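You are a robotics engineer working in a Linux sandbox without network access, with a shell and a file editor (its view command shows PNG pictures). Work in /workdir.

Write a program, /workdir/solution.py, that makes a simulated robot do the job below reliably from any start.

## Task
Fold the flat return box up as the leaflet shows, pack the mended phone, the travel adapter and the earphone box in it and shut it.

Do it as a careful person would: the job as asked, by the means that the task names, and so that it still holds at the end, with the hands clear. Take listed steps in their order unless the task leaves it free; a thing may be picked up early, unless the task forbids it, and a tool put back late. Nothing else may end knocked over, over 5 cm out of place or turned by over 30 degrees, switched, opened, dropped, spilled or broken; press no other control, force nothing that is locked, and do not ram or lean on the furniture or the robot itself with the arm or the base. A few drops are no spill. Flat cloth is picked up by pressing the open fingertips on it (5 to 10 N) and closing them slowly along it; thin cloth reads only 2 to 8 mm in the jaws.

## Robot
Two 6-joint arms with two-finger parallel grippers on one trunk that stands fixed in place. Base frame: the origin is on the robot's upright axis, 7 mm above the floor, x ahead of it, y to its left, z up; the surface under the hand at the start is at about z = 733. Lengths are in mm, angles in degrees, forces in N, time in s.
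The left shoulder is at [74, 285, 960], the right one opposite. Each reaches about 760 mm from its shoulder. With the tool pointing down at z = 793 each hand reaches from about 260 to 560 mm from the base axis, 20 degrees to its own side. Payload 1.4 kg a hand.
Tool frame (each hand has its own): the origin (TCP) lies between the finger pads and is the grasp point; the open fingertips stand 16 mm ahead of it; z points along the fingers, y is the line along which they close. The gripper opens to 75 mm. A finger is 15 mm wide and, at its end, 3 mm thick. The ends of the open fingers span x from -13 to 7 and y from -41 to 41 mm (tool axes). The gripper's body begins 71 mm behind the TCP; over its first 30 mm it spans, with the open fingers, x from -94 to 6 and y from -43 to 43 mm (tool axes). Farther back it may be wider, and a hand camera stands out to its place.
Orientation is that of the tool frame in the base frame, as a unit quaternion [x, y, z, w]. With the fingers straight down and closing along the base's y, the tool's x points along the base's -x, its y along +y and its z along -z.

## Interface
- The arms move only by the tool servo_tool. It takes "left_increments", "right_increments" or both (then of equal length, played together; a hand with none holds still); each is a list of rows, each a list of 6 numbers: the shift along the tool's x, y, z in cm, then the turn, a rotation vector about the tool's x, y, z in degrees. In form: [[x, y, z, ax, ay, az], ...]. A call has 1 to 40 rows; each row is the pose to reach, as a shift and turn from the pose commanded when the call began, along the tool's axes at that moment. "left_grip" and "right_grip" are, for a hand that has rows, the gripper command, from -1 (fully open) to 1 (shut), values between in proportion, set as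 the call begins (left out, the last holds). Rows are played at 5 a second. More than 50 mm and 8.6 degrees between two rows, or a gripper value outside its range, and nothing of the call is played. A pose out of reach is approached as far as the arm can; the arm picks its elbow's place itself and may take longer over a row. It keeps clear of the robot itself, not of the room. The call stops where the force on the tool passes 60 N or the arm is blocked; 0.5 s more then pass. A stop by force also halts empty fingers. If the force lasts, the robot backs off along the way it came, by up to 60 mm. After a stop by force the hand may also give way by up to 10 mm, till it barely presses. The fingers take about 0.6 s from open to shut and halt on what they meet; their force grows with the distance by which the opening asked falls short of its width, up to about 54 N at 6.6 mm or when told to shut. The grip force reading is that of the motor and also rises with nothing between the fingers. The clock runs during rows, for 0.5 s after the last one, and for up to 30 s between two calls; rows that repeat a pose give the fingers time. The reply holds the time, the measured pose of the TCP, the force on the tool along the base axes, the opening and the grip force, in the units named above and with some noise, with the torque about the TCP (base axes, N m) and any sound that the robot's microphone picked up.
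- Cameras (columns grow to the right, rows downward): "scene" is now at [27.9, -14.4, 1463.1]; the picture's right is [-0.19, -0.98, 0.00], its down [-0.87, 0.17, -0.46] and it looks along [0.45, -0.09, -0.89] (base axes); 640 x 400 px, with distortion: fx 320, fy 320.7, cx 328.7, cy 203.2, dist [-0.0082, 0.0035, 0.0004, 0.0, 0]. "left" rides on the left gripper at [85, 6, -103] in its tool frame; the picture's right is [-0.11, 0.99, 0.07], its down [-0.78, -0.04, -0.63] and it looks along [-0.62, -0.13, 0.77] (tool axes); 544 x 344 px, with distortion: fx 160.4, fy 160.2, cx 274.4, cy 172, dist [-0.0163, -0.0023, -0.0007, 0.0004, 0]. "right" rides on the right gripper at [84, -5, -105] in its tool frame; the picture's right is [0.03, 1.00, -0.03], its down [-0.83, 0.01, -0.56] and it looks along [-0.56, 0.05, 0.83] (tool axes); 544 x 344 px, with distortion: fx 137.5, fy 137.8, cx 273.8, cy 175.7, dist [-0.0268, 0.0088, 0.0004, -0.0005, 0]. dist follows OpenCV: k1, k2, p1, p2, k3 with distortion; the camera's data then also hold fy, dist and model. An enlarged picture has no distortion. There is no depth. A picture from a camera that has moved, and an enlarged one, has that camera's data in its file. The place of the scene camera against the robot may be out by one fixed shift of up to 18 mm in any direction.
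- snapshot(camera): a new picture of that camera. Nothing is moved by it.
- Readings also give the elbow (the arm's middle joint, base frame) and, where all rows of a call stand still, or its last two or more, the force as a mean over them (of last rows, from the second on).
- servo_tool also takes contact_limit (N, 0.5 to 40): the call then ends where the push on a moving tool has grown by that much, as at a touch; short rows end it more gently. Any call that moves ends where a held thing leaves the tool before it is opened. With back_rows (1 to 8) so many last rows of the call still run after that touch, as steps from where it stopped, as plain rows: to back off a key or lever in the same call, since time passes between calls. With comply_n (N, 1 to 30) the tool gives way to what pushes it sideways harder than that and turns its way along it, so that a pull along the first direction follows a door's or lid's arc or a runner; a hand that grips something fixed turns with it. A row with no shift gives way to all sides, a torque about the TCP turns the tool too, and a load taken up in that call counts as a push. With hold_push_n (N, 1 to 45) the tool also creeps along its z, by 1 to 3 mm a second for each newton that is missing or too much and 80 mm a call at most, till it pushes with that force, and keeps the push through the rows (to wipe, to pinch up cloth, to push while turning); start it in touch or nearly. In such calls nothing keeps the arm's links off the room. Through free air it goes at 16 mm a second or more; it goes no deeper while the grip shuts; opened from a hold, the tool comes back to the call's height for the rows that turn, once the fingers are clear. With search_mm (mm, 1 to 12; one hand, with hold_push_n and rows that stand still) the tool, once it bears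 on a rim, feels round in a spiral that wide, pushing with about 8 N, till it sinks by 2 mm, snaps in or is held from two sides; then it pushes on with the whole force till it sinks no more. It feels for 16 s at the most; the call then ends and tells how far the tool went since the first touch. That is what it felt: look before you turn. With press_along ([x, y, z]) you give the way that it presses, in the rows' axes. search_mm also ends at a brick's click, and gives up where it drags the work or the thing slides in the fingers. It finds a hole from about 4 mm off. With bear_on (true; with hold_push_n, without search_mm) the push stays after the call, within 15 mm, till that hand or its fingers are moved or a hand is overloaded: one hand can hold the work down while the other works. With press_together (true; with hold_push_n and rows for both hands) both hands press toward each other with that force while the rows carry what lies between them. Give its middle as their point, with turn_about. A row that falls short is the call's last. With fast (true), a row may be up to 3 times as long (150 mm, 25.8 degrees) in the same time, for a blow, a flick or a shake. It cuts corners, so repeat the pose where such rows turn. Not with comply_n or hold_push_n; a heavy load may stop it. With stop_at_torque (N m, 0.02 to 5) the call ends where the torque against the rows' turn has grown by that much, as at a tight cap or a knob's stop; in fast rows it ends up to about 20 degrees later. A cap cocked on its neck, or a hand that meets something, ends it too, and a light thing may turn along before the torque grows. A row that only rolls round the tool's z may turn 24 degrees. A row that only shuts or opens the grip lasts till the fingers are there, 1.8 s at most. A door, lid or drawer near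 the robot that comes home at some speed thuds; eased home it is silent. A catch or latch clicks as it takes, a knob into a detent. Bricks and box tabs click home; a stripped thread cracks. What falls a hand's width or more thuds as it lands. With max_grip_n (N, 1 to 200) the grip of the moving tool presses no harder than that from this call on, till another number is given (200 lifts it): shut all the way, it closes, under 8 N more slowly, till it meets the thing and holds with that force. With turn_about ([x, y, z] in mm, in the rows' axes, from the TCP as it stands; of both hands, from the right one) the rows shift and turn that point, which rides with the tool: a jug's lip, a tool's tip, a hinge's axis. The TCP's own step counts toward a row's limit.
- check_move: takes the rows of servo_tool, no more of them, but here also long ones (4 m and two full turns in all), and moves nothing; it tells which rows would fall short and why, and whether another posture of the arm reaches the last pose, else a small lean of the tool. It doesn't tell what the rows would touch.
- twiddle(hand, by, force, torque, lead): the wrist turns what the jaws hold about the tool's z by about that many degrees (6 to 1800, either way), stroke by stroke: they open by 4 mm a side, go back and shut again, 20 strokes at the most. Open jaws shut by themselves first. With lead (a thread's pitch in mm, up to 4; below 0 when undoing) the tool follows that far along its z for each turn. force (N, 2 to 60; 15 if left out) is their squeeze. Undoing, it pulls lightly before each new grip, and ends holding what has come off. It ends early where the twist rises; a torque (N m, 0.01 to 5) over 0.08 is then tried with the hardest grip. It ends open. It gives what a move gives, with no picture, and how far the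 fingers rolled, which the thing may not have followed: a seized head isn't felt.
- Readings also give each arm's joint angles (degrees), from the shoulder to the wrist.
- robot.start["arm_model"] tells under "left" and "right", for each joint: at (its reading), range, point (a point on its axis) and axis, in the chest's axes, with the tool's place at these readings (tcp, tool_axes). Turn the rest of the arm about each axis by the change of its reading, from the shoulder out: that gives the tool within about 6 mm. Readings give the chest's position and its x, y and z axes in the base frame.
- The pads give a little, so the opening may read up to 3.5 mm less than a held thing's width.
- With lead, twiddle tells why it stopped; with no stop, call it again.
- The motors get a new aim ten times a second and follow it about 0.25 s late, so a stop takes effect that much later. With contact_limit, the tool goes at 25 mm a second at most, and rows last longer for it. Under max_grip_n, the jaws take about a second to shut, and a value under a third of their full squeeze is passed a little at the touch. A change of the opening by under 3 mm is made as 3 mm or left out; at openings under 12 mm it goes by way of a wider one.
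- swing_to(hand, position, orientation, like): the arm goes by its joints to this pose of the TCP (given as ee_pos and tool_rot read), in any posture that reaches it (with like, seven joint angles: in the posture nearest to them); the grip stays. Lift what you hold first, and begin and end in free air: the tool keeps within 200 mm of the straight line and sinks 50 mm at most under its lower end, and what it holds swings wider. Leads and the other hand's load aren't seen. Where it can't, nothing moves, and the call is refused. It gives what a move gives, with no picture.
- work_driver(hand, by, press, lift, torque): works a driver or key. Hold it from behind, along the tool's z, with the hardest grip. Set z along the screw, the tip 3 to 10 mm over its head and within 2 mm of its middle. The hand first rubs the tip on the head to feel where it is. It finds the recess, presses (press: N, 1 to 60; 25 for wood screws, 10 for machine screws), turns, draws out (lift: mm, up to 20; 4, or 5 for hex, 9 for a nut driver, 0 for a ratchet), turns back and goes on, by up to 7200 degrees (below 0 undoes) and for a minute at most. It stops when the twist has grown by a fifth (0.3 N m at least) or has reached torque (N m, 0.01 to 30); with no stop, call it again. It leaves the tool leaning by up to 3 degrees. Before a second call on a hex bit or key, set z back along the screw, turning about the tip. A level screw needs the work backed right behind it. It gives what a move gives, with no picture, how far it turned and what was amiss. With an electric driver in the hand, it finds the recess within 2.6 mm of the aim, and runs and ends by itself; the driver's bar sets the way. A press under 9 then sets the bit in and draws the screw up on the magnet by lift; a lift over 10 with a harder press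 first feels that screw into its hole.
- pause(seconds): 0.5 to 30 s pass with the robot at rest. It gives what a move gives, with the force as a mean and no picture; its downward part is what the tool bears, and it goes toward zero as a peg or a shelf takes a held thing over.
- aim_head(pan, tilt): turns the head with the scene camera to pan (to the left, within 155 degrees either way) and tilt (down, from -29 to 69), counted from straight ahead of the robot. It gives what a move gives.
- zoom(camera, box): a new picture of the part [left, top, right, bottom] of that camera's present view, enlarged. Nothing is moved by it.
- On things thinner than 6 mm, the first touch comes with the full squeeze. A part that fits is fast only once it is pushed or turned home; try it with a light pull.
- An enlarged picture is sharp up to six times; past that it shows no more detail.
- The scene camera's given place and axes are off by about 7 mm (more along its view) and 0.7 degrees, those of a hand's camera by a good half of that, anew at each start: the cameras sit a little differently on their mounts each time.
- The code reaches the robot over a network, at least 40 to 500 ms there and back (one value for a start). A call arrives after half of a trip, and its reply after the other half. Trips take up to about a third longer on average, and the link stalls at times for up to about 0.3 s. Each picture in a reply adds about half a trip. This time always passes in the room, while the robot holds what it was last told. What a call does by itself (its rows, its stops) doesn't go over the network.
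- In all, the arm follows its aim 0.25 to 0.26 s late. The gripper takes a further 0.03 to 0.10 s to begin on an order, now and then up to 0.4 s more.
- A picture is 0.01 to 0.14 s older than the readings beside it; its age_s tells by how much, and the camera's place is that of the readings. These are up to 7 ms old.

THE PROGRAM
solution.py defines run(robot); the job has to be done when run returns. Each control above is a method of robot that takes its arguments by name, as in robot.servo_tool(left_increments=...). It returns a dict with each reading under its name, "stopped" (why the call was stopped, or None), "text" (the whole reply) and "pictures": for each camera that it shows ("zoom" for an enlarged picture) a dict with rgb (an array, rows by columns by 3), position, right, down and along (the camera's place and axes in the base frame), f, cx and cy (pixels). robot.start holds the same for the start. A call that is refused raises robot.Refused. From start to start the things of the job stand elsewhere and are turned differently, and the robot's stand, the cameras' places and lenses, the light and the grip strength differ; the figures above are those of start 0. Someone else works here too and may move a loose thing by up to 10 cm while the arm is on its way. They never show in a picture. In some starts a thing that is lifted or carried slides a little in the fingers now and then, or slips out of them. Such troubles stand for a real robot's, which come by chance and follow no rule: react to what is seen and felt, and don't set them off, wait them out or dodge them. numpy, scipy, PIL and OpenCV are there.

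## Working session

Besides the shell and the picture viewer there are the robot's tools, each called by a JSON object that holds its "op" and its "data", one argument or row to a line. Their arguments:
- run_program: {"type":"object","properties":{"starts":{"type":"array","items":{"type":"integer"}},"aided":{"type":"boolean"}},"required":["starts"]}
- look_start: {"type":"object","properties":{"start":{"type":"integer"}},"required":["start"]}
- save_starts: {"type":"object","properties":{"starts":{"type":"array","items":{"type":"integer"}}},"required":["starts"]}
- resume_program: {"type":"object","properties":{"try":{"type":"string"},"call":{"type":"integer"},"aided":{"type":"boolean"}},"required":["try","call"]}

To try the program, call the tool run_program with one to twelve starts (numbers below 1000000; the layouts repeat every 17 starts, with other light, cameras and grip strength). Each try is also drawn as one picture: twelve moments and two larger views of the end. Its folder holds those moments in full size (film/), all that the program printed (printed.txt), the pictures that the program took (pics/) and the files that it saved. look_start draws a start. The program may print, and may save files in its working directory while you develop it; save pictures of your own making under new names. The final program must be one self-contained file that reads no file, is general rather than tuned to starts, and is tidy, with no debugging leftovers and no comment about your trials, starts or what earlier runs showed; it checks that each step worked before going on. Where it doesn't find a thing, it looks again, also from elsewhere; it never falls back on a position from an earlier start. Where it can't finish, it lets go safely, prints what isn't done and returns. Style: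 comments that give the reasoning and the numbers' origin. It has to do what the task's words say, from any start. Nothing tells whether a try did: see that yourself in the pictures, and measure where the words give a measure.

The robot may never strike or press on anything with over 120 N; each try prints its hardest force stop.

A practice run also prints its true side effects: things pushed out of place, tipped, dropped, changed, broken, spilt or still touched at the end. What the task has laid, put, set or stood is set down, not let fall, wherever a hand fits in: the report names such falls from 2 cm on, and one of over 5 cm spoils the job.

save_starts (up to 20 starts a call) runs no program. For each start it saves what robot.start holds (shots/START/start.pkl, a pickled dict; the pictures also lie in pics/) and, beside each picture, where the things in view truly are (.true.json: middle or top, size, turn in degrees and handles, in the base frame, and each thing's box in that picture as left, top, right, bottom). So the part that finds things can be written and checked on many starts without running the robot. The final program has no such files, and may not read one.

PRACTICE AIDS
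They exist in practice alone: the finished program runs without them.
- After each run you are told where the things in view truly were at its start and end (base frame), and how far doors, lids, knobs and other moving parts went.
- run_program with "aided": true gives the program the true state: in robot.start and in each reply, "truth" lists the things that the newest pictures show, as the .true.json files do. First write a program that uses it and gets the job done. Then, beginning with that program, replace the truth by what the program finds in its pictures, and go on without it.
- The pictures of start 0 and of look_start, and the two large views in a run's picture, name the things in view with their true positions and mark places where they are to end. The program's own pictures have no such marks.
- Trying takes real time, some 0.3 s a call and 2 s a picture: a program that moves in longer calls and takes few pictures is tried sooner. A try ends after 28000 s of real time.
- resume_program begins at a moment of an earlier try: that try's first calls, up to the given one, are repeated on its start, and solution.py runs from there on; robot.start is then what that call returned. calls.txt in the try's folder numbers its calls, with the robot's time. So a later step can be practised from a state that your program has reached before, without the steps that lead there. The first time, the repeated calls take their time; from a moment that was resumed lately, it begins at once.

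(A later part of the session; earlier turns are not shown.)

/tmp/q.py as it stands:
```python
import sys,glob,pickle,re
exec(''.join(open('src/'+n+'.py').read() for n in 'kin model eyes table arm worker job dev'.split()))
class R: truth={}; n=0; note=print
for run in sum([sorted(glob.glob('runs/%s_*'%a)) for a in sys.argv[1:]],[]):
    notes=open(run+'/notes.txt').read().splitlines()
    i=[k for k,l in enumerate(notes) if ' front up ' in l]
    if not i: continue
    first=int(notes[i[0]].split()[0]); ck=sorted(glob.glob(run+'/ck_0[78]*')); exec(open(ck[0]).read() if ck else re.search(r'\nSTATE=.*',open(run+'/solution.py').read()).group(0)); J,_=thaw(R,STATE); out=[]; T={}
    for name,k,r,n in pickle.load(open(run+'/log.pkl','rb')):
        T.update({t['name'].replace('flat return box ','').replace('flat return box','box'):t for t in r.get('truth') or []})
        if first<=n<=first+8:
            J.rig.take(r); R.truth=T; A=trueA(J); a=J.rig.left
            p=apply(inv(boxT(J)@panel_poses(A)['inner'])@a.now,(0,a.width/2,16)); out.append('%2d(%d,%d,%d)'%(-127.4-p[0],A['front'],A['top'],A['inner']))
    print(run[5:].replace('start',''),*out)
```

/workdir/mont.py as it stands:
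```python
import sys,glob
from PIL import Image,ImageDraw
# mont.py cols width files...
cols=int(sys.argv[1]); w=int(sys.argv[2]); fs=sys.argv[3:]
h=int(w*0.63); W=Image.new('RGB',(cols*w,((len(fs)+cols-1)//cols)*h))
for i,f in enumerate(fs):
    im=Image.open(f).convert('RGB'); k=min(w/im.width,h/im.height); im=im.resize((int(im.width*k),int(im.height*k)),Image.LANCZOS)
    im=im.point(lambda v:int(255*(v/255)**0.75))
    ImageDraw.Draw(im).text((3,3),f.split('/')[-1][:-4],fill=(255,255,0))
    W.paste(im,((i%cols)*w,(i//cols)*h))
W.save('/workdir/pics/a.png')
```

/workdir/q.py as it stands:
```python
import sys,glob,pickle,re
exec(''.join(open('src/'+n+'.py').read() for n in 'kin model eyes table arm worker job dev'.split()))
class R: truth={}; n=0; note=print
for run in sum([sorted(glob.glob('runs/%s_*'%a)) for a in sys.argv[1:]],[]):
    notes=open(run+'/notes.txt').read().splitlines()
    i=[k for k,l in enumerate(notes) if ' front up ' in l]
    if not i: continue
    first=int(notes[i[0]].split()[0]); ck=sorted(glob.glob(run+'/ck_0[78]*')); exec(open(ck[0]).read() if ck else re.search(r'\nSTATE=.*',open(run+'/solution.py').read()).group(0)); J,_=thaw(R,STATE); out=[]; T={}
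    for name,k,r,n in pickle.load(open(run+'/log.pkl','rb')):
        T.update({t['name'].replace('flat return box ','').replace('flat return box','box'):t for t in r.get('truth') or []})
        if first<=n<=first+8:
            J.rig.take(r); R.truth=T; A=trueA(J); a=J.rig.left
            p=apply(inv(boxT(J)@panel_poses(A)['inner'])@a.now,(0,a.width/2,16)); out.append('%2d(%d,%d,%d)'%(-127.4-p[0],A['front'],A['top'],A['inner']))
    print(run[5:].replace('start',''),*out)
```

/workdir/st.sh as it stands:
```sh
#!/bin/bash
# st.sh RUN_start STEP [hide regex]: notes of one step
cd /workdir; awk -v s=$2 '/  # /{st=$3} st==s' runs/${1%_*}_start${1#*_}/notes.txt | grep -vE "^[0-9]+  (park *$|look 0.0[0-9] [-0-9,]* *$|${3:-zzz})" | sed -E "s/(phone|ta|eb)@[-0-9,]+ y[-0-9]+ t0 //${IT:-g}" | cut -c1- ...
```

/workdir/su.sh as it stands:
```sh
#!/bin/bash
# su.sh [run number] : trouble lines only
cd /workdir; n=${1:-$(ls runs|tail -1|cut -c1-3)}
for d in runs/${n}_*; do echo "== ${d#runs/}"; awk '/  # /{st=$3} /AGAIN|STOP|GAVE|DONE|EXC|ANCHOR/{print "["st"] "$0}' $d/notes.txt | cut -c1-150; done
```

{"op": "run_program", "data": {
  "starts": [52,53,56,57,58,59,61,66],
  "aided": true
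}}

```text
start 52: the program ran to its end; ended at 420 s after 172 calls; force stops 0; side effects: pb box is still touched; picture: runs/101_start52/film.png
truly, at the start (base frame, mm): flat return box middle [310.0, -123.0, 737.0], turned -98.0 degrees; mended phone middle [352.0, 131.0, 744.0], turned 75.0 degrees; flat return box inside top [312.0, -123.0, 738.0], turned -98.0 degrees; travel adapter middle [547.0, -345.0, 746.0], turned -109.0 degrees; earphone box middle [257.0, -358.0, 746.0], turned -44.0 degrees; flat return box right side middle [293.0, -238.0, 737.0], turned to 0.0 degrees (shut 90.0, open 0.0); flat return box left front ear middle [230.0, 6.0, 737.0], turned to -0.0 degrees (shut 90.0, open 0.0); flat return box left side middle [327.0, -8.0, 737.0], turned to 0.0 degrees (shut 90.0, open 0.0); flat return box right front ear middle [197.0, -224.0, 737.0], turned to -0.0 degrees (shut 90.0, open 0.0); flat return box right back ear middle [388.0, -252.0, 737.0], turned to 0.0 degrees (shut 90.0, open 0.0); flat return box front wall middle [215.0, -109.0, 737.0], turned to -0.0 degrees (shut 90.0, open 0.0); flat return box wall top middle [187.0, -105.0, 737.0], turned to -0.0 degrees (shut 90.0, open 0.0); flat return box left back ear middle [421.0, -22.0, 737.0], turned to 0.0 degrees (shut 90.0, open 0.0); flat return box inner wall middle [160.0, -102.0, 737.0], turned to -0.0 degrees (shut 90.0, open 0.0); flat return box back wall middle [405.0, -137.0, 737.0], turned to -0.0 degrees (shut 90.0, open 0.0); flat return box right lid wing middle [483.0, -255.0, 737.0], turned to 0.0 degrees (shut 90.0, open 0.0)
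truly, at the end (base frame, mm): flat return box middle [438.0, -74.0, 737.0], turned -96.0 degrees; mended phone middle [334.0, 112.0, 744.0], turned 66.0 degrees; flat return box inside top [440.0, -74.0, 738.0], turned -96.0 degrees; flat return box back wall middle [534.0, -85.0, 737.0], turned to 0.0 degrees (shut 90.0, open 0.0); flat return box right back ear middle [500.0, -146.0, 762.0], turned to 87.2 degrees (shut 90.0, open 0.0); flat return box left back ear middle [515.0, -18.0, 761.0], turned to 85.1 degrees (shut 90.0, open 0.0); flat return box right side middle [428.0, -166.0, 761.0], turned to 88.3 degrees (shut 90.0, open 0.0); flat return box left side middle [448.0, 17.0, 761.0], turned to 89.5 degrees (shut 90.0, open 0.0); flat return box right front ear middle [362.0, -129.0, 762.0], turned to 87.5 degrees (shut 90.0, open 0.0); flat return box left front ear middle [376.0, -5.0, 761.0], turned to 88.5 degrees (shut 90.0, open 0.0); flat return box inner wall middle [288.0, -58.0, 749.0], turned to -0.1 degrees (shut 90.0, open 0.0); flat return box front wall middle [343.0, -64.0, 740.0], turned to 8.9 degrees (shut 90.0, open 0.0); flat return box wall top middle [315.0, -61.0, 745.0], turned to -0.4 degrees (shut 90.0, open 0.0); flat return box lid middle [624.0, -94.0, 737.0], turned to -0.0 degrees (shut 90.0, open 0.0); flat return box right lid wing middle [616.0, -200.0, 737.0], turned to 0.0 degrees (shut 90.0, open 0.0); flat return box left lid wing middle [639.0, 10.0, 737.0], turned to 0.0 degrees (shut 90.0, open 0.0)
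truly, parts that move: flat return box right side turns from 90 (shut) to 0 (open) degrees: 0 at the start, 0 to 159.6 on the way, 88.3 at the end; flat return box left front ear turns from 90 (shut) to 0 (open) degrees: -0 at the start, -76 to 151.6 on the way, 88.5 at the end; flat return box left side turns from 90 (shut) to 0 (open) degrees: 0 at the start, 0 to 160.2 on the way, 89.5 at the end; flat return box right front ear turns from 90 (shut) to 0 (open) degrees: -0 at the start, -73.5 to 150.3 on the way, 87.5 at the end; flat return box right back ear turns from 90 (shut) to 0 (open) degrees: 0 at the start, -73.5 to 149.9 on the way, 87.2 at the end; flat return box front wall turns from 90 (shut) to 0 (open) degrees: -0 at the start, -0 to 31.3 on the way, 8.9 at the end; flat return box wall top turns from 90 (shut) to 0 (open) degrees: -0 at the start, -0.4 to 12.8 on the way, -0.4 at the end; flat return box left back ear turns from 90 (shut) to 0 (open) degrees: 0 at the start, -75.9 to 146.4 on the way, 85.1 at the end

start 53: the program ran to its end; ended at 28 s after 14 calls; force stops 0; side effects: none; picture: runs/101_start53/film.png
truly, at the start (base frame, mm): flat return box middle [473.0, -197.0, 738.0], turned -112.0 degrees; mended phone middle [441.0, 160.0, 746.0], turned -11.0 degrees; flat return box inside top [474.0, -197.0, 740.0], turned -112.0 degrees; travel adapter middle [414.0, -424.0, 747.0], turned -8.0 degrees; earphone box middle [538.0, -420.0, 748.0], turned 22.0 degrees; flat return box right front ear middle [339.0, -269.0, 738.0], turned to -0.0 degrees (shut 90.0, open 0.0); flat return box right side middle [430.0, -305.0, 738.0], turned to 0.0 degrees (shut 90.0, open 0.0); flat return box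 inner wall middle [332.0, -141.0, 738.0], turned to -0.0 degrees (shut 90.0, open 0.0); flat return box left front ear middle [424.0, -53.0, 738.0], turned to -0.0 degrees (shut 90.0, open 0.0); flat return box right back ear middle [519.0, -340.0, 738.0], turned to 0.0 degrees (shut 90.0, open 0.0); flat return box front wall middle [383.0, -161.0, 738.0], turned to -0.0 degrees (shut 90.0, open 0.0); flat return box wall top middle [357.0, -151.0, 738.0], turned to -0.0 degrees (shut 90.0, open 0.0); flat return box back wall middle [562.0, -232.0, 738.0], turned to -0.0 degrees (shut 90.0, open 0.0); flat return box right lid wing middle [611.0, -365.0, 738.0], turned to 0.0 degrees (shut 90.0, open 0.0); flat return box left side middle [515.0, -89.0, 738.0], turned to 0.0 degrees (shut 90.0, open 0.0); blue charging lead middle [446.0, 239.0, 739.0]
truly, at the end (base frame, mm): flat return box middle [473.0, -197.0, 738.0], turned -112.0 degrees; mended phone middle [441.0, 160.0, 746.0], turned -11.0 degrees; flat return box inside top [474.0, -197.0, 740.0], turned -112.0 degrees; travel adapter middle [414.0, -424.0, 747.0], turned -8.0 degrees; earphone box middle [538.0, -420.0, 748.0], turned 22.0 degrees; flat return box right front ear middle [339.0, -269.0, 738.0], turned to -0.0 degrees (shut 90.0, open 0.0); flat return box right side middle [430.0, -305.0, 738.0], turned to 0.0 degrees (shut 90.0, open 0.0); green charging lead middle [457.0, 357.0, 739.0]; blue charging lead middle [446.0, 239.0, 739.0]; flat return box inner wall middle [332.0, -141.0, 738.0], turned to -0.0 degrees (shut 90.0, open 0.0); flat return box wall top middle [357.0, -151.0, 738.0], turned to -0.0 degrees (shut 90.0, open 0.0); flat return box front wall middle [383.0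, -161.0, 738.0], turned to -0.0 degrees (shut 90.0, open 0.0); flat return box right back ear middle [519.0, -340.0, 738.0], turned to 0.0 degrees (shut 90.0, open 0.0); wide green plug middle [540.0, 413.0, 741.0], turned -89.0 degrees; wide blue plug middle [533.0, 247.0, 741.0], turned -125.0 degrees; narrow green plug middle [576.0, 321.0, 741.0], turned -108.0 degrees
truly, parts that move: flat return box right front ear turns from 90 (shut) to 0 (open) degrees: -0 at the start, -0 to -0 on the way, -0 at the end; flat return box right side turns from 90 (shut) to 0 (open) degrees: 0 at the start, 0 to 0 on the way, 0 at the end; flat return box inner wall turns from 90 (shut) to 0 (open) degrees: -0 at the start, -0 to -0 on the way, -0 at the end; flat return box left front ear turns from 90 (shut) to 0 (open) degrees: -0 at the start, -0 to -0 on the way, -0 at the end; flat return box right back ear turns from 90 (shut) to 0 (open) degrees: 0 at the start, 0 to 0 on the way, 0 at the end; flat return box front wall turns from 90 (shut) to 0 (open) degrees: -0 at the start, -0 to -0 on the way, -0 at the end; flat return box wall top turns from 90 (shut) to 0 (open) degrees: -0 at the start, -0 to -0 on the way, -0 at the end; flat return box back wall turns from 90 (shut) to 0 (open) degrees: -0 at the start, -0 to -0 on the way, -0 at the end

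start 56: the program ran to its end; ended at 456 s after 190 calls; force stops 0; side effects: pb box is still touched; picture: runs/101_start56/film.png
truly, at the start (base frame, mm): flat return box middle [364.0, 8.0, 745.0], turned -112.0 degrees; mended phone middle [567.0, 168.0, 752.0], turned 152.0 degrees; flat return box inside top [366.0, 7.0, 746.0], turned -112.0 degrees; travel adapter middle [549.0, -271.0, 755.0], turned -110.0 degrees; earphone box middle [350.0, -296.0, 753.0], turned 165.0 degrees; flat return box right back ear middle [409.0, -136.0, 745.0], turned to 0.0 degrees (shut 90.0, open 0.0); flat return box right side middle [320.0, -99.0, 745.0], turned to 0.0 degrees (shut 90.0, open 0.0); flat return box front wall middle [275.0, 45.0, 745.0], turned to -0.0 degrees (shut 90.0, open 0.0); flat return box wall top middle [249.0, 55.0, 745.0], turned to -0.0 degrees (shut 90.0, open 0.0); flat return box inner wall middle [224.0, 66.0, 745.0], turned to -0.0 degrees (shut 90.0, open 0.0); flat return box right lid wing middle [500.0, -162.0, 745.0], turned to 0.0 degrees (shut 90.0, open 0.0); flat return box right front ear middle [230.0, -62.0, 745.0], turned to -0.0 degrees (shut 90.0, open 0.0); flat return box left front ear middle [318.0, 152.0, 745.0], turned to -0.0 degrees (shut 90.0, open 0.0); flat return box back wall middle [453.0, -28.0, 745.0], turned to -0.0 degrees (shut 90.0, open 0.0); flat return box left side middle [408.0, 116.0, 745.0], turned to 0.0 degrees (shut 90.0, open 0.0); flat return box lid middle [538.0, -63.0, 745.0], turned to -0.0 degrees (shut 90.0, open 0.0)
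truly, at the end (base frame, mm): flat return box middle [448.0, -28.0, 745.0], turned -92.0 degrees; mended phone middle [567.0, 168.0, 752.0], turned 152.0 degrees; flat return box inside top [450.0, -28.0, 746.0], turned -92.0 degrees; earphone box middle [350.0, -296.0, 753.0], turned 165.0 degrees; flat return box right back ear middle [516.0, -95.0, 770.0], turned to 86.0 degrees (shut 90.0, open 0.0); flat return box back wall middle [545.0, -31.0, 745.0], turned to 0.0 degrees (shut 90.0, open 0.0); flat return box right side middle [445.0, -120.0, 770.0], turned to 88.9 degrees (shut 90.0, open 0.0); flat return box left back ear middle [521.0, 35.0, 771.0], turned to 85.3 degrees (shut 90.0, open 0.0); flat return box left side middle [452.0, 65.0, 770.0], turned to 86.8 degrees (shut 90.0, open 0.0); flat return box inner wall middle [301.0, -22.0, 769.0], turned to 0.5 degrees (shut 90.0, open 0.0); flat return box right front ear middle [377.0, -88.0, 770.0], turned to 88.3 degrees (shut 90.0, open 0.0); flat return box left front ear middle [382.0, 38.0, 771.0], turned to 88.8 degrees (shut 90.0, open 0.0); flat return box front wall middle [353.0, -24.0, 752.0], turned to 16.6 degrees (shut 90.0, open 0.0); flat return box wall top middle [327.0, -23.0, 760.0], turned to 1.9 degrees (shut 90.0, open 0.0); flat return box lid middle [636.0, -34.0, 745.0], turned to -0.0 degrees (shut 90.0, open 0.0); flat return box right lid wing middle [635.0, -140.0, 745.0], turned to 0.3 degrees (shut 90.0, open 0.0)
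truly, parts that move: flat return box right back ear turns from 90 (shut) to 0 (open) degrees: 0 at the start, -50.3 to 148.1 on the way, 86 at the end; flat return box right side turns from 90 (shut) to 0 (open) degrees: 0 at the start, 0 to 153.3 on the way, 88.9 at the end; flat return box front wall turns from 90 (shut) to 0 (open) degrees: -0 at the start, -0 to 42.1 on the way, 16.6 at the end; flat return box wall top turns from 90 (shut) to 0 (open) degrees: -0 at the start, -0 to 15.4 on the way, 1.9 at the end; flat return box inner wall turns from 90 (shut) to 0 (open) degrees: -0 at the start, -0.5 to 13.8 on the way, 0.5 at the end; flat return box right lid wing turns from 90 (shut) to 0 (open) degrees: 0 at the start, 0 to 0.3 on the way, 0.3 at the end; flat return box right front ear turns from 90 (shut) to 0 (open) degrees: -0 at the start, -50.3 to 151.8 on the way, 88.3 at the end; flat return box left front ear turns from 90 (shut) to 0 (open) degrees: -0 at the start, -52.9 to 152.1 on the way, 88.8 at the end

start 57: the program ran to its end; ended at 627 s after 244 calls; force stops 0; side effects: pb box is still touched; picture: runs/101_start57/film.png
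truly, at the start (base frame, mm): flat return box middle [432.0, -137.0, 743.0], turned -69.0 degrees; mended phone middle [506.0, 188.0, 749.0], turned -26.0 degrees; flat return box inside top [433.0, -136.0, 744.0], turned -69.0 degrees; travel adapter middle [682.0, -329.0, 753.0], turned 2.0 degrees; earphone box middle [479.0, -406.0, 752.0], turned 35.0 degrees; flat return box right front ear middle [383.0, -280.0, 743.0], turned to -0.0 degrees (shut 90.0, open 0.0); flat return box left front ear middle [299.0, -64.0, 743.0], turned to -0.0 degrees (shut 90.0, open 0.0); flat return box wall top middle [316.0, -182.0, 743.0], turned to -0.0 degrees (shut 90.0, open 0.0); flat return box front wall middle [342.0, -172.0, 743.0], turned to -0.0 degrees (shut 90.0, open 0.0); flat return box inner wall middle [290.0, -192.0, 743.0], turned to -0.0 degrees (shut 90.0, open 0.0); flat return box left side middle [390.0, -29.0, 743.0], turned to 0.0 degrees (shut 90.0, open 0.0); flat return box right side middle [474.0, -245.0, 743.0], turned to 0.0 degrees (shut 90.0, open 0.0); flat return box left back ear middle [479.0, 6.0, 743.0], turned to 0.0 degrees (shut 90.0, open 0.0); flat return box right back ear middle [563.0, -211.0, 743.0], turned to 0.0 degrees (shut 90.0, open 0.0); flat return box back wall middle [522.0, -102.0, 743.0], turned to -0.0 degrees (shut 90.0, open 0.0); flat return box left lid wing middle [571.0, 30.0, 743.0], turned to 0.0 degrees (shut 90.0, open 0.0)
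truly, at the end (base frame, mm): flat return box middle [517.0, -29.0, 743.0], turned -93.0 degrees; mended phone middle [506.0, 188.0, 749.0], turned -26.0 degrees; flat return box inside top [519.0, -29.0, 744.0], turned -93.0 degrees; travel adapter middle [682.0, -329.0, 753.0], turned 2.0 degrees; earphone box middle [479.0, -406.0, 752.0], turned 35.0 degrees; flat return box right back ear middle [583.0, -97.0, 767.0], turned to 87.1 degrees (shut 90.0, open 0.0); flat return box right side middle [512.0, -121.0, 767.0], turned to 90.0 degrees (shut 90.0, open 0.0); flat return box back wall middle [613.0, -34.0, 743.0], turned to 0.2 degrees (shut 90.0, open 0.0); flat return box left back ear middle [590.0, 30.0, 767.0], turned to 86.7 degrees (shut 90.0, open 0.0); flat return box right front ear middle [444.0, -88.0, 767.0], turned to 87.3 degrees (shut 90.0, open 0.0); flat return box left side middle [522.0, 61.0, 767.0], turned to 91.5 degrees (shut 90.0, open 0.0); flat return box front wall middle [421.0, -24.0, 743.0], turned to 0.3 degrees (shut 90.0, open 0.0); flat return box left front ear middle [450.0, 36.0, 767.0], turned to 87.1 degrees (shut 90.0, open 0.0); flat return box wall top middle [393.0, -23.0, 743.0], turned to 0.7 degrees (shut 90.0, open 0.0); flat return box inner wall middle [366.0, -21.0, 744.0], turned to 0.9 degrees (shut 90.0, open 0.0); flat return box lid middle [704.0, -39.0, 743.0], turned to -0.2 degrees (shut 90.0, open 0.0)
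truly, parts that move: flat return box right front ear turns from 90 (shut) to 0 (open) degrees: -0 at the start, -74.6 to 150.5 on the way, 87.3 at the end; flat return box left front ear turns from 90 (shut) to 0 (open) degrees: -0 at the start, -77.8 to 150.5 on the way, 87.1 at the end; flat return box wall top turns from 90 (shut) to 0 (open) degrees: -0 at the start, -0 to 1.9 on the way, 0.7 at the end; flat return box front wall turns from 90 (shut) to 0 (open) degrees: -0 at the start, -0 to 1.7 on the way, 0.3 at the end; flat return box inner wall turns from 90 (shut) to 0 (open) degrees: -0 at the start, -0 to 1.8 on the way, 0.9 at the end; flat return box left side turns from 90 (shut) to 0 (open) degrees: 0 at the start, 0 to 160.7 on the way, 91.5 at the end; flat return box right side turns from 90 (shut) to 0 (open) degrees: 0 at the start, 0 to 159.8 on the way, 90 at the end; flat return box left back ear turns from 90 (shut) to 0 (open) degrees: 0 at the start, -77.7 to 150.1 on the way, 86.7 at the end

start 58: the program ran to its end; ended at 522 s after 214 calls; force stops 0; side effects: none; picture: runs/101_start58/film.png
truly, at the start (base frame, mm): flat return box middle [437.0, 18.0, 733.0], turned -103.0 degrees; mended phone middle [503.0, 202.0, 740.0], turned 167.0 degrees; flat return box inside top [439.0, 18.0, 734.0], turned -103.0 degrees; travel adapter middle [687.0, -179.0, 742.0], turned -153.0 degrees; earphone box middle [605.0, -236.0, 741.0], turned -75.0 degrees; flat return box inner wall middle [290.0, 53.0, 733.0], turned to -0.0 degrees (shut 90.0, open 0.0); flat return box wall top middle [316.0, 47.0, 733.0], turned to -0.0 degrees (shut 90.0, open 0.0); flat return box front wall middle [343.0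, 40.0, 733.0], turned to -0.0 degrees (shut 90.0, open 0.0); flat return box left front ear middle [369.0, 153.0, 733.0], turned to -0.0 degrees (shut 90.0, open 0.0); flat return box left side middle [464.0, 131.0, 733.0], turned to 0.0 degrees (shut 90.0, open 0.0); flat return box right front ear middle [316.0, -73.0, 733.0], turned to -0.0 degrees (shut 90.0, open 0.0); flat return box right side middle [411.0, -95.0, 733.0], turned to 0.0 degrees (shut 90.0, open 0.0); flat return box left back ear middle [557.0, 109.0, 733.0], turned to 0.0 degrees (shut 90.0, open 0.0); flat return box back wall middle [531.0, -4.0, 733.0], turned to -0.0 degrees (shut 90.0, open 0.0); blue charging lead middle [435.0, 321.0, 734.0]; flat return box right back ear middle [504.0, -117.0, 733.0], turned to 0.0 degrees (shut 90.0, open 0.0)
truly, at the end (base frame, mm): flat return box middle [493.0, 38.0, 733.0], turned -91.0 degrees; mended phone middle [503.0, 202.0, 740.0], turned 167.0 degrees; flat return box inside top [495.0, 38.0, 734.0], turned -91.0 degrees; travel adapter middle [687.0, -179.0, 742.0], turned -153.0 degrees; earphone box middle [605.0, -236.0, 741.0], turned -75.0 degrees; green charging lead middle [430.0, 409.0, 734.0]; blue charging lead middle [435.0, 321.0, 734.0]; wide blue plug middle [524.0, 399.0, 736.0], turned -72.0 degrees; wide green plug middle [518.0, 489.0, 736.0], turned -80.0 degrees; narrow green plug middle [541.0, 365.0, 735.0], turned -68.0 degrees; narrow blue plug middle [549.0, 281.0, 735.0], turned -90.0 degrees; flat return box left front ear middle [424.0, 102.0, 758.0], turned to 87.5 degrees (shut 90.0, open 0.0); flat return box left side middle [494.0, 131.0, 758.0], turned to 87.8 degrees (shut 90.0, open 0.0); flat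 return box inner wall middle [368.0, 40.0, 791.0], turned to 2.7 degrees (shut 90.0, open 0.0); flat return box wall top middle [382.0, 40.0, 768.0], turned to 15.7 degrees (shut 90.0, open 0.0); flat return box front wall middle [403.0, 39.0, 749.0], turned to 40.5 degrees (shut 90.0, open 0.0)
truly, parts that move: flat return box inner wall turns from 90 (shut) to 0 (open) degrees: -0 at the start, -0.1 to 14 on the way, 2.7 at the end; flat return box wall top turns from 90 (shut) to 0 (open) degrees: -0 at the start, -0 to 29.6 on the way, 15.7 at the end; flat return box front wall turns from 90 (shut) to 0 (open) degrees: -0 at the start, -0 to 78.1 on the way, 40.5 at the end; flat return box left front ear turns from 90 (shut) to 0 (open) degrees: -0 at the start, -74.5 to 150.5 on the way, 87.5 at the end; flat return box left side turns from 90 (shut) to 0 (open) degrees: 0 at the start, 0 to 159.8 on the way, 87.8 at the end; flat return box right front ear turns from 90 (shut) to 0 (open) degrees: -0 at the start, -75.9 to 151.6 on the way, 88.5 at the end; flat return box right side turns from 90 (shut) to 0 (open) degrees: 0 at the start, -0.1 to 160.2 on the way, 88.8 at the end; flat return box left back ear turns from 90 (shut) to 0 (open) degrees: 0 at the start, -74.5 to 150.3 on the way, 87.5 at the end

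start 59: the program ran to its end; ended at 513 s after 206 calls; force stops 0; side effects: none; picture: runs/101_start59/film.png
truly, at the start (base frame, mm): flat return box middle [481.0, -49.0, 745.0], turned -111.0 degrees; mended phone middle [455.0, 188.0, 753.0], turned -151.0 degrees; flat return box inside top [482.0, -50.0, 747.0], turned -111.0 degrees; travel adapter middle [500.0, -334.0, 755.0], turned 76.0 degrees; earphone box middle [405.0, -290.0, 754.0], turned 10.0 degrees; flat return box inner wall middle [340.0, 6.0, 745.0], turned to -0.0 degrees (shut 90.0, open 0.0); flat return box wall top middle [365.0, -4.0, 745.0], turned to -0.0 degrees (shut 90.0, open 0.0); flat return box front wall middle [391.0, -14.0, 745.0], turned to -0.0 degrees (shut 90.0, open 0.0); flat return box right front ear middle [348.0, -122.0, 745.0], turned to -0.0 degrees (shut 90.0, open 0.0); flat return box left front ear middle [432.0, 94.0, 745.0], turned to -0.0 degrees (shut 90.0, open 0.0); flat return box right side middle [439.0, -157.0, 745.0], turned to 0.0 degrees (shut 90.0, open 0.0); flat return box right back ear middle [528.0, -192.0, 745.0], turned to 0.0 degrees (shut 90.0, open 0.0); flat return box left side middle [523.0, 59.0, 745.0], turned to 0.0 degrees (shut 90.0, open 0.0); blue charging lead middle [381.0, 326.0, 746.0]; narrow blue plug middle [455.0, 303.0, 748.0], turned -72.0 degrees; flat return box back wall middle [571.0, -84.0, 745.0], turned to -0.0 degrees (shut 90.0, open 0.0)
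truly, at the end (base frame, mm): flat return box middle [498.0, -18.0, 745.0], turned -91.0 degrees; mended phone middle [455.0, 188.0, 753.0], turned -151.0 degrees; flat return box inside top [499.0, -18.0, 747.0], turned -91.0 degrees; travel adapter middle [500.0, -334.0, 755.0], turned 76.0 degrees; earphone box middle [405.0, -290.0, 754.0], turned 10.0 degrees; flat return box left front ear middle [429.0, 48.0, 772.0], turned to 86.6 degrees (shut 90.0, open 0.0); flat return box left side middle [500.0, 75.0, 770.0], turned to 86.4 degrees (shut 90.0, open 0.0); flat return box inner wall middle [372.0, -15.0, 803.0], turned to 5.3 degrees (shut 90.0, open 0.0); flat return box wall top middle [387.0, -15.0, 780.0], turned to 11.6 degrees (shut 90.0, open 0.0); flat return box front wall middle [407.0, -16.0, 762.0], turned to 40.8 degrees (shut 90.0, open 0.0); narrow blue plug middle [455.0, 303.0, 748.0], turned -72.0 degrees; flat return box left back ear middle [568.0, 46.0, 772.0], turned to 87.9 degrees (shut 90.0, open 0.0); blue charging lead middle [381.0, 326.0, 746.0]; flat return box right front ear middle [427.0, -79.0, 770.0], turned to 88.2 degrees (shut 90.0, open 0.0); wide blue plug middle [507.0, 340.0, 748.0], turned -93.0 degrees; flat return box back wall middle [594.0, -20.0, 745.0], turned to 0.0 degrees (shut 90.0, open 0.0)
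truly, parts that move: flat return box inner wall turns from 90 (shut) to 0 (open) degrees: -0 at the start, -0 to 13.7 on the way, 5.3 at the end; flat return box wall top turns from 90 (shut) to 0 (open) degrees: -0 at the start, -0.3 to 24.2 on the way, 11.6 at the end; flat return box front wall turns from 90 (shut) to 0 (open) degrees: -0 at the start, -0 to 78.1 on the way, 40.8 at the end; flat return box right front ear turns from 90 (shut) to 0 (open) degrees: -0 at the start, -75.8 to 150.9 on the way, 88.2 at the end; flat return box left front ear turns from 90 (shut) to 0 (open) degrees: -0 at the start, -76.2 to 148.9 on the way, 86.6 at the end; flat return box right side turns from 90 (shut) to 0 (open) degrees: 0 at the start, 0 to 160.2 on the way, 89.3 at the end; flat return box right back ear turns from 90 (shut) to 0 (open) degrees: 0 at the start, -75.7 to 148 on the way, 86.2 at the end; flat return box left side turns from 90 (shut) to 0 (open) degrees: 0 at the start, 0 to 160.3 on the way, 86.4 at the end

start 61: the program ran to its end; ended at 1266 s after 527 calls; force stops 0; side effects: none; picture: runs/101_start61/film.png
truly, at the start (base frame, mm): flat return box middle [434.0, -66.0, 748.0], turned 84.0 degrees; mended phone middle [362.0, 169.0, 755.0], turned 157.0 degrees; flat return box inside top [432.0, -66.0, 750.0], turned 84.0 degrees; travel adapter middle [319.0, -244.0, 757.0], turned -5.0 degrees; earphone box middle [388.0, -363.0, 757.0], turned 171.0 degrees; flat return box right lid wing middle [257.0, 60.0, 748.0], turned to 0.0 degrees (shut 90.0, open 0.0); flat return box right back ear middle [352.0, 60.0, 748.0], turned to 0.0 degrees (shut 90.0, open 0.0); flat return box lid middle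 [248.0, -45.0, 748.0], turned to -0.0 degrees (shut 90.0, open 0.0); flat return box back wall middle [338.0, -55.0, 748.0], turned to -0.0 degrees (shut 90.0, open 0.0); flat return box lid flap middle [162.0, -36.0, 748.0], turned to -0.0 degrees (shut 90.0, open 0.0); flat return box right side middle [447.0, 50.0, 748.0], turned to 0.0 degrees (shut 90.0, open 0.0); flat return box left back ear middle [326.0, -171.0, 748.0], turned to 0.0 degrees (shut 90.0, open 0.0); flat return box left lid wing middle [233.0, -150.0, 748.0], turned to 0.0 degrees (shut 90.0, open 0.0); narrow blue plug middle [418.0, 206.0, 750.0], turned -115.0 degrees; flat return box left side middle [421.0, -181.0, 748.0], turned to 0.0 degrees (shut 90.0, open 0.0); blue charging lead middle [318.0, 275.0, 749.0]
truly, at the end (base frame, mm): flat return box middle [275.0, -96.0, 748.0], turned -53.0 degrees; mended phone middle [297.0, -66.0, 758.0], turned 127.0 degrees; flat return box inside top [276.0, -95.0, 750.0], turned -53.0 degrees; travel adapter middle [222.0, -70.0, 760.0], turned 131.0 degrees; earphone box middle [280.0, -153.0, 760.0], turned -54.0 degrees; blue charging lead middle [318.0, 275.0, 749.0]; green charging lead middle [324.0, 472.0, 749.0]; narrow green plug middle [391.0, 408.0, 750.0], turned -139.0 degrees; wide blue plug middle [417.0, 337.0, 751.0], turned -63.0 degrees; flat return box wall top middle [221.0, -138.0, 797.0], turned to 90.2 degrees (shut 90.0, open 0.0); flat return box right side middle [331.0, -169.0, 773.0], turned to 90.0 degrees (shut 90.0, open 0.0); wide green plug middle [440.0, 447.0, 751.0], turned -110.0 degrees; flat return box front wall middle [218.0, -140.0, 773.0], turned to 89.4 degrees (shut 90.0, open 0.0); flat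 return box inner wall middle [224.0, -135.0, 773.0], turned to 89.0 degrees (shut 90.0, open 0.0); narrow blue plug middle [418.0, 206.0, 750.0], turned -115.0 degrees; flat return box left lid wing middle [327.0, 58.0, 849.0], turned to 78.0 degrees (shut 90.0, open 0.0)
truly, parts that move: flat return box right lid wing turns from 90 (shut) to 0 (open) degrees: 0 at the start, 0 to 167.3 on the way, 90.5 at the end; flat return box right back ear turns from 90 (shut) to 0 (open) degrees: 0 at the start, -76.8 to 146.8 on the way, 86.6 at the end; flat return box lid turns from 90 (shut) to 0 (open) degrees: -0 at the start, -1.2 to 20.6 on the way, 7 at the end; flat return box back wall turns from 90 (shut) to 0 (open) degrees: -0 at the start, -0.1 to 90.5 on the way, 45.2 at the end; flat return box lid flap turns from 90 (shut) to 0 (open) degrees: -0 at the start, -0 to 106.7 on the way, 57.5 at the end; flat return box right side turns from 90 (shut) to 0 (open) degrees: 0 at the start, 0 to 160.4 on the way, 90 at the end; flat return box left back ear turns from 90 (shut) to 0 (open) degrees: 0 at the start, -77.6 to 150.3 on the way, 89.1 at the end; flat return box left lid wing turns from 90 (shut) to 0 (open) degrees: 0 at the start, 0 to 161.1 on the way, 78 at the end

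start 66: the program ran to its end; ended at 1064 s after 463 calls; force stops 0; side effects: none; picture: runs/101_start66/film.png
truly, at the start (base frame, mm): flat return box middle [382.0, -148.0, 746.0], turned -109.0 degrees; mended phone middle [547.0, 120.0, 752.0], turned -163.0 degrees; flat return box inside top [383.0, -149.0, 747.0], turned -109.0 degrees; travel adapter middle [264.0, -360.0, 756.0], turned -36.0 degrees; earphone box middle [386.0, -351.0, 754.0], turned -15.0 degrees; flat return box left front ear middle [327.0, -7.0, 746.0], turned to -0.0 degrees (shut 90.0, open 0.0); flat return box inner wall middle [238.0, -99.0, 746.0], turned to -0.0 degrees (shut 90.0, open 0.0); flat return box wall top middle [264.0, -108.0, 746.0], turned to -0.0 degrees (shut 90.0, open 0.0); flat return box front wall middle [290.0, -117.0, 746.0], turned to -0.0 degrees (shut 90.0, open 0.0); flat return box right side middle [344.0, -258.0, 746.0], turned to 0.0 degrees (shut 90.0, open 0.0); flat return box left side middle [419.0, -39.0, 746.0], turned to 0.0 degrees (shut 90.0, open 0.0); flat return box right back ear middle [434.0, -289.0, 746.0], turned to 0.0 degrees (shut 90.0, open 0.0); flat return box right front ear middle [252.0, -226.0, 746.0], turned to -0.0 degrees (shut 90.0, open 0.0); flat return box right lid wing middle [527.0, -310.0, 746.0], turned to 0.0 degrees (shut 90.0, open 0.0); flat return box back wall middle [473.0, -180.0, 746.0], turned to -0.0 degrees (shut 90.0, open 0.0); flat return box left back ear middle [510.0, -70.0, 746.0], turned to 0.0 degrees (shut 90.0, open 0.0)
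truly, at the end (base frame, mm): green charging lead middle [344.0, 468.0, 746.0]; blue charging lead middle [342.0, 254.0, 746.0]; narrow green plug middle [435.0, 401.0, 748.0], turned -119.0 degrees; wide blue plug middle [441.0, 299.0, 749.0], turned -72.0 degrees; wide green plug middle [449.0, 471.0, 749.0], turned -84.0 degrees; narrow blue plug middle [448.0, 198.0, 748.0], turned -112.0 degrees; flat return box right side middle [430.0, -104.0, 770.0], turned to 89.7 degrees (shut 90.0, open 0.0); flat return box right lid wing middle [435.0, -100.0, 773.0], turned to 87.9 degrees (shut 90.0, open 0.0); flat return box left side middle [427.0, 80.0, 770.0], turned to 89.7 degrees (shut 90.0, open 0.0); flat return box left lid wing middle [432.0, 76.0, 773.0], turned to 87.9 degrees (shut 90.0, open 0.0); flat return box wall top middle [360.0, -13.0, 795.0], turned to 91.6 degrees (shut 90.0, open 0.0); flat return box front wall middle [357.0, -13.0, 770.0], turned to 89.4 degrees (shut 90.0, open 0.0); charger switch middle [617.0, 486.0, 807.0], slid to 0.0 (shut 0.0, open 14.0); flat return box inner wall middle [364.0, -13.0, 771.0], turned to 87.6 degrees (shut 90.0, open 0.0); flat return box lid flap middle [368.0, -13.0, 769.0], turned to 84.6 degrees (shut 90.0, open 0.0); flat return box right back ear middle [498.0, -75.0, 770.0], turned to 89.4 degrees (shut 90.0, open 0.0)
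truly, parts that move: flat return box left front ear turns from 90 (shut) to 0 (open) degrees: -0 at the start, -75.6 to 146.9 on the way, 89.6 at the end; flat return box inner wall turns from 90 (shut) to 0 (open) degrees: -0 at the start, -0.1 to 106.7 on the way, 87.6 at the end; flat return box wall top turns from 90 (shut) to 0 (open) degrees: -0 at the start, -0.4 to 97.9 on the way, 91.6 at the end; flat return box front wall turns from 90 (shut) to 0 (open) degrees: -0 at the start, -0 to 90.5 on the way, 89.4 at the end; flat return box right side turns from 90 (shut) to 0 (open) degrees: 0 at the start, 0 to 160.3 on the way, 89.7 at the end; flat return box left side turns from 90 (shut) to 0 (open) degrees: 0 at the start, 0 to 160.1 on the way, 89.7 at the end; flat return box right back ear turns from 90 (shut) to 0 (open) degrees: 0 at the start, -76.2 to 149.2 on the way, 89.4 at the end; flat return box right front ear turns from 90 (shut) to 0 (open) degrees: -0 at the start, -76.3 to 149.4 on the way, 89.6 at the end
```

```bash
cd /workdir && ./su.sh
```

```text
== 101_start52
[7] 153 AGAIN front_up it did not hold
[7] 172 EXC TypeError("can't multiply sequence by non-int of type 'numpy.bool'") run:1878 main:1873 persist:1636 front_up:1177 look:898
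== 101_start53
[0] 14 EXC AttributeError("'NoneType' object has no attribute 'note_things'") run:1878 main:1873 persist:1646 survey:940
== 101_start56
[2] 107 AGAIN side_up it did not hold
[7] 171 AGAIN front_up it did not hold
[7] 190 EXC TypeError("can't multiply sequence by non-int of type 'numpy.bool'") run:1878 main:1873 persist:1636 front_up:1177 look:898
== 101_start57
[1] 90 AGAIN side_up the finger has slipped off the card
[7] 189 AGAIN front_up it did not hold
[7] 244 EXC TypeError("can't multiply sequence by non-int of type 'numpy.bool'") run:1878 main:1873 persist:1636 front_up:1175 hold:1073 look:898
== 101_start58
[7] 205 AGAIN front_up the front wall has not closed between the jaws
[7] 214 EXC TypeError("can't multiply sequence by non-int of type 'numpy.bool'") run:1878 main:1873 persist:1636 front_up:1170 bring:1105 look:898
== 101_start59
[7] 205 AGAIN front_up the front wall has not closed between the jaws
[7] 206 EXC TypeError("can't multiply sequence by non-int of type 'numpy.bool'") run:1878 main:1873 persist:1636 front_up:1173 check:912 look:898
== 101_start61
[2] 111 AGAIN side_up the finger has slipped off the card
[6] 182 AGAIN ear_in it did not hold
[16] 482 AGAIN shut the box does not look as it should
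[16] 494 AGAIN shut the box does not look as it should
[16] 526 AGAIN shut the lid has slipped from the finger
[16] 526 GAVE UP 16 shutting the lid
== 101_start66
[14] 362 AGAIN pack it did not hold
[16] 460 DONE
```

```bash
cd /workdir && python3 q.py 101 | cut -c1-170; for s in 52 56 57; do echo == $s; ./st.sh 101_$s 7 | head -24; done; ./st.sh 101_53 0
```

```text
101_58 34(59,29,8) 38(69,26,7) 43(78,26,7) 41(65,16,2) 10(62,16,2) -27(54,18,3) -32(61,18,3) -41(64,17,2) -43(66,16,1)
101_59 35(56,24,12) 37(68,21,10) 41(78,20,10) 45(67,13,5)  8(62,12,5) -25(58,12,5) -32(64,13,5) -39(66,12,5) -40(65,14,5)
101_61 36(55,9,8) 36(67,6,6) 37(76,6,5) 35(90,8,6) 33(90,33,13) 31(90,67,12) 32(83,93,12) 31(83,89,25) 25(86,90,34)
101_66 40(45,39,17) 39(61,33,13) 42(73,30,12) 45(90,28,11) 43(90,47,17) 41(90,73,18) 40(90,90,18) 37(89,97,23) 34(89,97,44)
== 52
138  # 7 front_up 434,-61,0
142  hold r 15,4,0 F 2,-5,27 ls=90 
147  open l -180,59,0 F -6,1,11 w13 BOX 4,-3,-2 
148  bear l -178,60,1 F -11,0,7 w13 BOX 4,-3,-2 
149  lift l -112,45,35 F 0,-1,-1 w14 BOX 4,-3,-2 
151  let go l -135,48,45 F 1,-1,-1 w14 BOX 4,-3,-2 
153  look 0.01 0,-1,0 front 1/0 top 1/0
153 AGAIN front_up it did not hold
156  look 0.01 0,1,0 front 0/0 top 2/0 inner 3/0
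160  open l -182,59,0 F -4,1,10 w12 BOX 2,-3,0 
161  bear l -179,60,1 F -11,0,7 w12 BOX 2,-3,0 
162  lift l -174,62,7 F -10,0,-1 w13 BOX 5,-5,-2 
164  bitten l -181,63,6 F 0,-1,-1 BOX 5,-5,-2 
167  open l -178,58,0 F -4,2,11 w13 BOX 5,-5,-2 
168  bear l -175,58,1 F -13,1,9 w13 BOX 5,-5,-2 
169  lift l -168,62,6 F -10,1,-2 w13 top=3 inner=3 BOX 8,-6,-4 
170  lift l -141,61,69 F -5,1,2 w14 front=31 top=13 inner=12 BOX 8,-6,-4 
172  let go l -163,63,79 F 1,-1,-1 w14 front=9 top=-0 inner=-0 BOX 8,-6,-4 
172 EXC TypeError("can't multiply sequence by non-int of type 'numpy.bool'") run:1878 main:1873 persist:1636 front_up:1177 look:898
== 56
148  # 7 front_up 429,-11,1
152  hold r 13,4,-1 F 3,-5,28 ls=87 
157  open l -183,60,2 F -5,2,11 w12 
158  bear l -180,61,3 F -10,2,8 w12 
159  lift l -178,61,8 F -11,-1,-2 w13 
161  bitten l -184,62,6 F 0,-1,0 
164  open l -180,61,2 F -5,1,10 w12 BOX 5,-4,-2 
165  bear l -177,63,3 F -12,1,8 w12 BOX 5,-4,-2 
166  lift l -175,63,8 F -11,-1,-1 w13 top=3 inner=3 BOX 5,-4,-2 
167  lift l -150,63,69 F -6,0,2 w14 front=26 top=15 inner=14 BOX 5,-4,-2 
169  let go l -171,64,81 F 1,0,0 w14 front=6 top=0 inner=-0 BOX 5,-4,-2 
171  look 0.01 0,-2,1 front 3/6 top 7/0
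171 AGAIN front_up it did not hold
174 LOOK! 0.01 -2,0,0 front 0/6 top 1/0 inner 11/-0
178  open l -183,58,2 F -7,1,11 w12 BOX 3,-1,0 
179  bear l -179,60,3 F -13,3,8 w12 BOX 3,-1,0 
180  lift l -177,60,10 F -14,0,1 w13 front=9 BOX 3,-1,0 
182  bitten l -184,60,8 F 2,-1,1 BOX 3,-1,0 
185  open l -180,60,2 F -4,2,11 w12 BOX 5,-3,-1 
186  bear l -176,63,3 F -14,2,8 w12 BOX 5,-3,-1 
187  lift l -173,62,10 F -14,0,2 w13 front=12 BOX 6,-3,-1 
188  lift l -133,61,71 F -4,2,1 w14 front=42 top=14 inner=12 BOX 6,-3,-1 
190  let go l -154,63,82 F 1,-1,0 w14 front=17 top=2 inner=0 BOX 5,-3,-1 
190 EXC TypeError("can't multiply sequence by non-int of type 'numpy.bool'") run:1878 main:1873 persist:1636 front_up:1177 look:898
== 57
155  # 7 front_up 430,-14,-3
161  pinch r -1,-92,29 F -2,-1,2 w2 
162  brought r -2,-94,30 F 2,1,4 w2 BOX -5,-11,-1 
166  park BOX -5,-11,-1 
167  look 0.01 1,-1,0 ls 93/92 rs 91/90
170  hold r 14,0,-7 F 0,-3,28 
175  open l -181,57,2 F -4,1,8 w12 rs=90 BOX 4,-4,-2 
176  bear l -178,57,2 F -13,1,7 w13 BOX 4,-4,-2 
177  lift l -170,61,7 F -10,2,-1 w13 BOX 7,-9,-4 
179  bitten l -177,61,5 F 1,-1,-1 BOX 7,-9,-4 
182  open l -173,58,2 F -4,2,8 w12 BOX 8,-10,-5 
183  bear l -170,58,2 F -13,1,8 w13 BOX 8,-10,-5 
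184  lift l -85,41,52 F 1,-1,0 w14 BOX 13,-16,-10 
186  let go l -108,44,61 F 2,-1,-1 w14 BOX 13,-16,-10 
188 LOOK! 0.14 0,0,2 front 0/-0 top 3/1
189  look 0.07 -1,0,0 front 0/-0 top 5/1
189 AGAIN front_up it did not hold
196  pinch r -2,-93,24 F -1,-1,0 w2 BOX 3,-7,-1 
198  brought r -5,-95,24 F -1,1,4 w2 BOX -3,-15,-2 
202  park BOX -3,-15,-2 
203  look 0.01 0,0,0 ls 93/92 rs 90/90
207  pinch r -2,-93,24 F 0,0,0 w2 BOX 4,-10,-2 
210  brought r -5,-96,24 F 0,-1,5 w2 BOX 0,-18,-2 
214  park BOX -1,-18,-2 
0  # 0 square_up 430,-50,0
10 AT square_up:1125 find_blank:934
13  look 0.13 -1,-1,0
14 EXC AttributeError("'NoneType' object has no attribute 'note_things'") run:1878 main:1873 persist:1646 survey:940
```

```bash
cd /workdir && ./st.sh 101_61 16 | cut -c1-140; ./st.sh 101_66 14; cat lk.py lk2.py; python3 mont.py 2 640 $(ls runs/101_start53/pics/*.png | grep -E "scene|zoom" | head -5 | tail -4)
```

```text
457  # 16 shut 433,-42,-1
460  look 0.01 0,0,0 rock 0/0 back 37/41 lid 8/0 flap 54/58
463  stop r -81,-6,3 F -3,-3,17 
464  astride l 187,8,107 F 0,0,1 w72 back=40 
465  swing l -5,11,143 F 2,0,3 w72 back=90 lid=20 
468  swing l -51,16,119 F 3,0,1 w72 back=50 lid=7 lw=83 BOX -148,-104,39 
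470 LOOK! 0.58 152,-15,-31 back 80/50 lid 34/7 flap 42/58
471 LOOK! 0.28 8,-5,2 back 53/50 lid 8/7 flap 61/58
472 LOOK! 0.25 9,-4,1 back 54/50 lid 7/7 flap 60/58
473 LOOK! 0.38 6,-8,-2 lw 66/83 rw 98/91 back 32/50 lid 31/7 flap 60/58
473 AT shut:1417 look:907
478  park back=45 BOX -148,-104,39 
479 LOOK! 0.54 152,-15,-31 rock 0/0 back 44/45 lid 100/6 flap 23/58
480 LOOK! 0.14 9,-4,-2 rock 0/0 back 15/45 lid 38/6 flap 74/58
481 LOOK! 0.16 10,-3,-1 back 28/45 lid 27/6 flap 70/58 rock 0/0
482 LOOK! 0.14 10,-3,-1 lw 89/82 rw 84/91 rock 0/0 back 20/45 lid 35/6 flap 72/58
482 AGAIN shut the box does not look as it should
482  park BOX -148,-104,39 
485 LOOK! 0.58 152,-15,-31 rock 1/0 back 95/45 lid 19/6 flap 62/58
486 LOOK! 0.16 11,-1,2 rock 0/0 back 58/45 lid -5/6 flap 69/58
487 LOOK! 0.18 11,-2,1 back 51/45 lid 3/6 flap 69/58 rock 0/0
488 LOOK! 0.17 11,-2,1 lw 87/82 rw 96/91 rock 0/0 back 52/45 lid 3/6 flap 67/58
488 AT shut:1407 look_at_lid:1233 look:907
491  park BOX -148,-104,39 
492 LOOK! 0.54 152,-15,-31 rock 0/0 back 45/45 lid 98/6 flap 9/58
493 LOOK! 0.12 9,-4,-2 rock 0/0 back 16/45 lid 39/6 flap 70/58
493  park BOX -9,4,2 
494 AGAIN shut the box does not look as it should
494  park BOX -9,4,2 
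498  pinch r -2,-90,28 F 1,1,2 w2 rs=90 rbe=86 BOX -4,3,-1 
499  brought r -2,-89,29 F -1,-1,1 w2 BOX -6,2,0 
503  park BOX -6,2,0 
504  look 0.14 1,-1,1 ls 92/92 rs 89/90
505  look 0.10 2,1,0 ls 100/92 rs 94/90
508 LOOK! 0.09 0,-1,1 rock 0/0 back 38/43 lid 15/6 flap 69/58
511  stop r -79,-5,4 F -2,-1,16 BOX 3,1,-1 
512  astride l 172,8,117 F 2,-1,1 w72 BOX 3,1,-1 
513  swing l -3,12,139 F 3,-1,1 w72 back=90 lid=21 
516  swing l -48,15,120 F 2,0,1 w72 back=56 lid=9 lw=78 BOX -132,-85,35 
518 LOOK! 0.60 129,-11,-27 back 99/56 lid 7/9 flap 75/58
519 LOOK! 0.01 -3,-3,2 back 56/56 lid 10/9 flap 56/58
519 AT shut:1419
524  park back=45 lid=7 BOX 3,2,-2 
525 LOOK! 0.01 -3,-2,1 rock 2/0 back 36/45 lid 18/7 flap 56/58
525  park BOX 3,2,-1 
526 AGAIN shut the lid has slipped from the finger
526 GAVE UP 16 shutting the lid
526  park BOX 3,2,-1 
527  end BOX 3,2,-1 
330  # 14 pack 426,-15,0
334  scene ta 1.92 -8,-1,1
336  hand ta 1.72 -11,-2,-1
342  at item r -166,-351,7 F -1,0,0 w54 
343  grip r -166,-351,7 F -1,1,1 w36 
344  carry r -164,-352,44 F -1,0,-1 w36 ta@-157,-354,48 y-37 t1 
345  carry r -20,51,74 F -3,-2,0 w36 ta@-20,51,74 y90 t18 
347  carry r -20,51,75 F 0,-1,0 w36 
354  low r -20,50,22 F -2,-1,6 w36 ta@-22,51,24 y91 t17 
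356  down r -20,50,21 F -2,2,10 w36 
358  out r -19,48,77 F 0,-1,0 w43 
362  in box ta 1.72 7,8,-7
362 AGAIN pack it did not hold
364  in box ta 1.73 8,8,-7
366  hand ta 1.82 13,-1,3
369  at item l -24,36,12 F 0,0,1 w54 
370  grip l -24,35,11 F -1,0,2 w37 
371  carry l -24,37,46 F 0,0,-1 w37 
372  carry l -20,24,74 F -2,2,1 w37 ta@-17,41,78 y87 t1 
374  carry l -20,23,75 F -1,1,0 w37 
376  low l -20,22,20 F 0,0,0 w37 
378  down l -20,23,11 F -2,0,5 w37 
380  out l -17,24,77 F 0,0,-1 w44 
384  in box ta 1.71 8,11,0
"""re-run looks offline: looks(run) yields (record, sights)"""
from t3 import *
def looks(run,only=None):
    from pic import pictures
    P=pictures(run)
    for r in pickle.load(open(run+'/looks.pkl','rb')):
        if only and r['n'] not in only: continue
        S=[]
        for k,(given,pose_) in enumerate(r['views']):
            f=P[r['n']] if k==0 else P[max(n for n in P if n<r['n'] and 'zoom' not in P[n])]
            v=load(f); v.pose=pose_; name=f[:-4].split('_')[-1]
            S.append(Sight(v,*r['pal']['scene' if name=='zoom' else name]))
        yield r,S
def draw(s,box,angles,col,im=None,names=None):
    im=np.ascontiguousarray(np.uint8(s.view.rgb[...,::-1])) if im is None else im
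    for n,t in panel_poses(angles).items():
        if names is None or n in names: cv2.polylines(im,[np.int32(s.view.project(apply(box@t,CORNERS[n][1::2])))],True,col,1)
    return im
if __name__=='__main__':
    for r,S in looks(sys.argv[1],[int(sys.argv[2])]):
        if r['n']==int(sys.argv[2]):
            ims=[draw(s,r['box'],r['angles'],(0,0,255),names=r['folds'] or None) for s in S]
            cv2.imwrite('pics/a.png',np.hstack([cv2.resize(m,None,fx=344/m.shape[0],fy=344/m.shape[0],interpolation=cv2.INTER_AREA) for m in ims]))
            for n in sys.argv[3:]:
                for s in S: print([round(float(s.box_score(r['box'],{**r['angles'],n:a},list(r['folds']))),2) for a in range(-15,106,15)])
"""lk2.py run:call ... : scene picture with the TRUE outline, and the card / table classes"""
from lk import *
ims=[]
for a in sys.argv[1:]:
    run,n=a.split(':'); run='runs/%s_start%s'%tuple(run.split('_'))
    for r,S in looks(run,[int(n)]):
        if r['n']==int(n):
            s=S[0]; box,A=(r['T'],r['A']) if r['T'] is not None else (r['box'],r['angles']); print(a,'misfit true %.2f'%s.misfit(box,A),'model %.2f'%s.misfit(r['box'],r['angles']),{k:(round(r['angles'][k]),round(A[k])) for k in A if abs(A[k]-r['angles'][k])>4})
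            m=np.hstack([draw(s,r['box'],r['angles'],(0,0,255)),np.uint8(255*np.dstack([s.table,s.card,s.colour['orange']]))])
            ims.append(cv2.resize(m,(1000,int(1000*m.shape[0]/m.shape[1])),interpolation=cv2.INTER_AREA)); break
cv2.imwrite('pics/a.png',np.vstack(ims))
```

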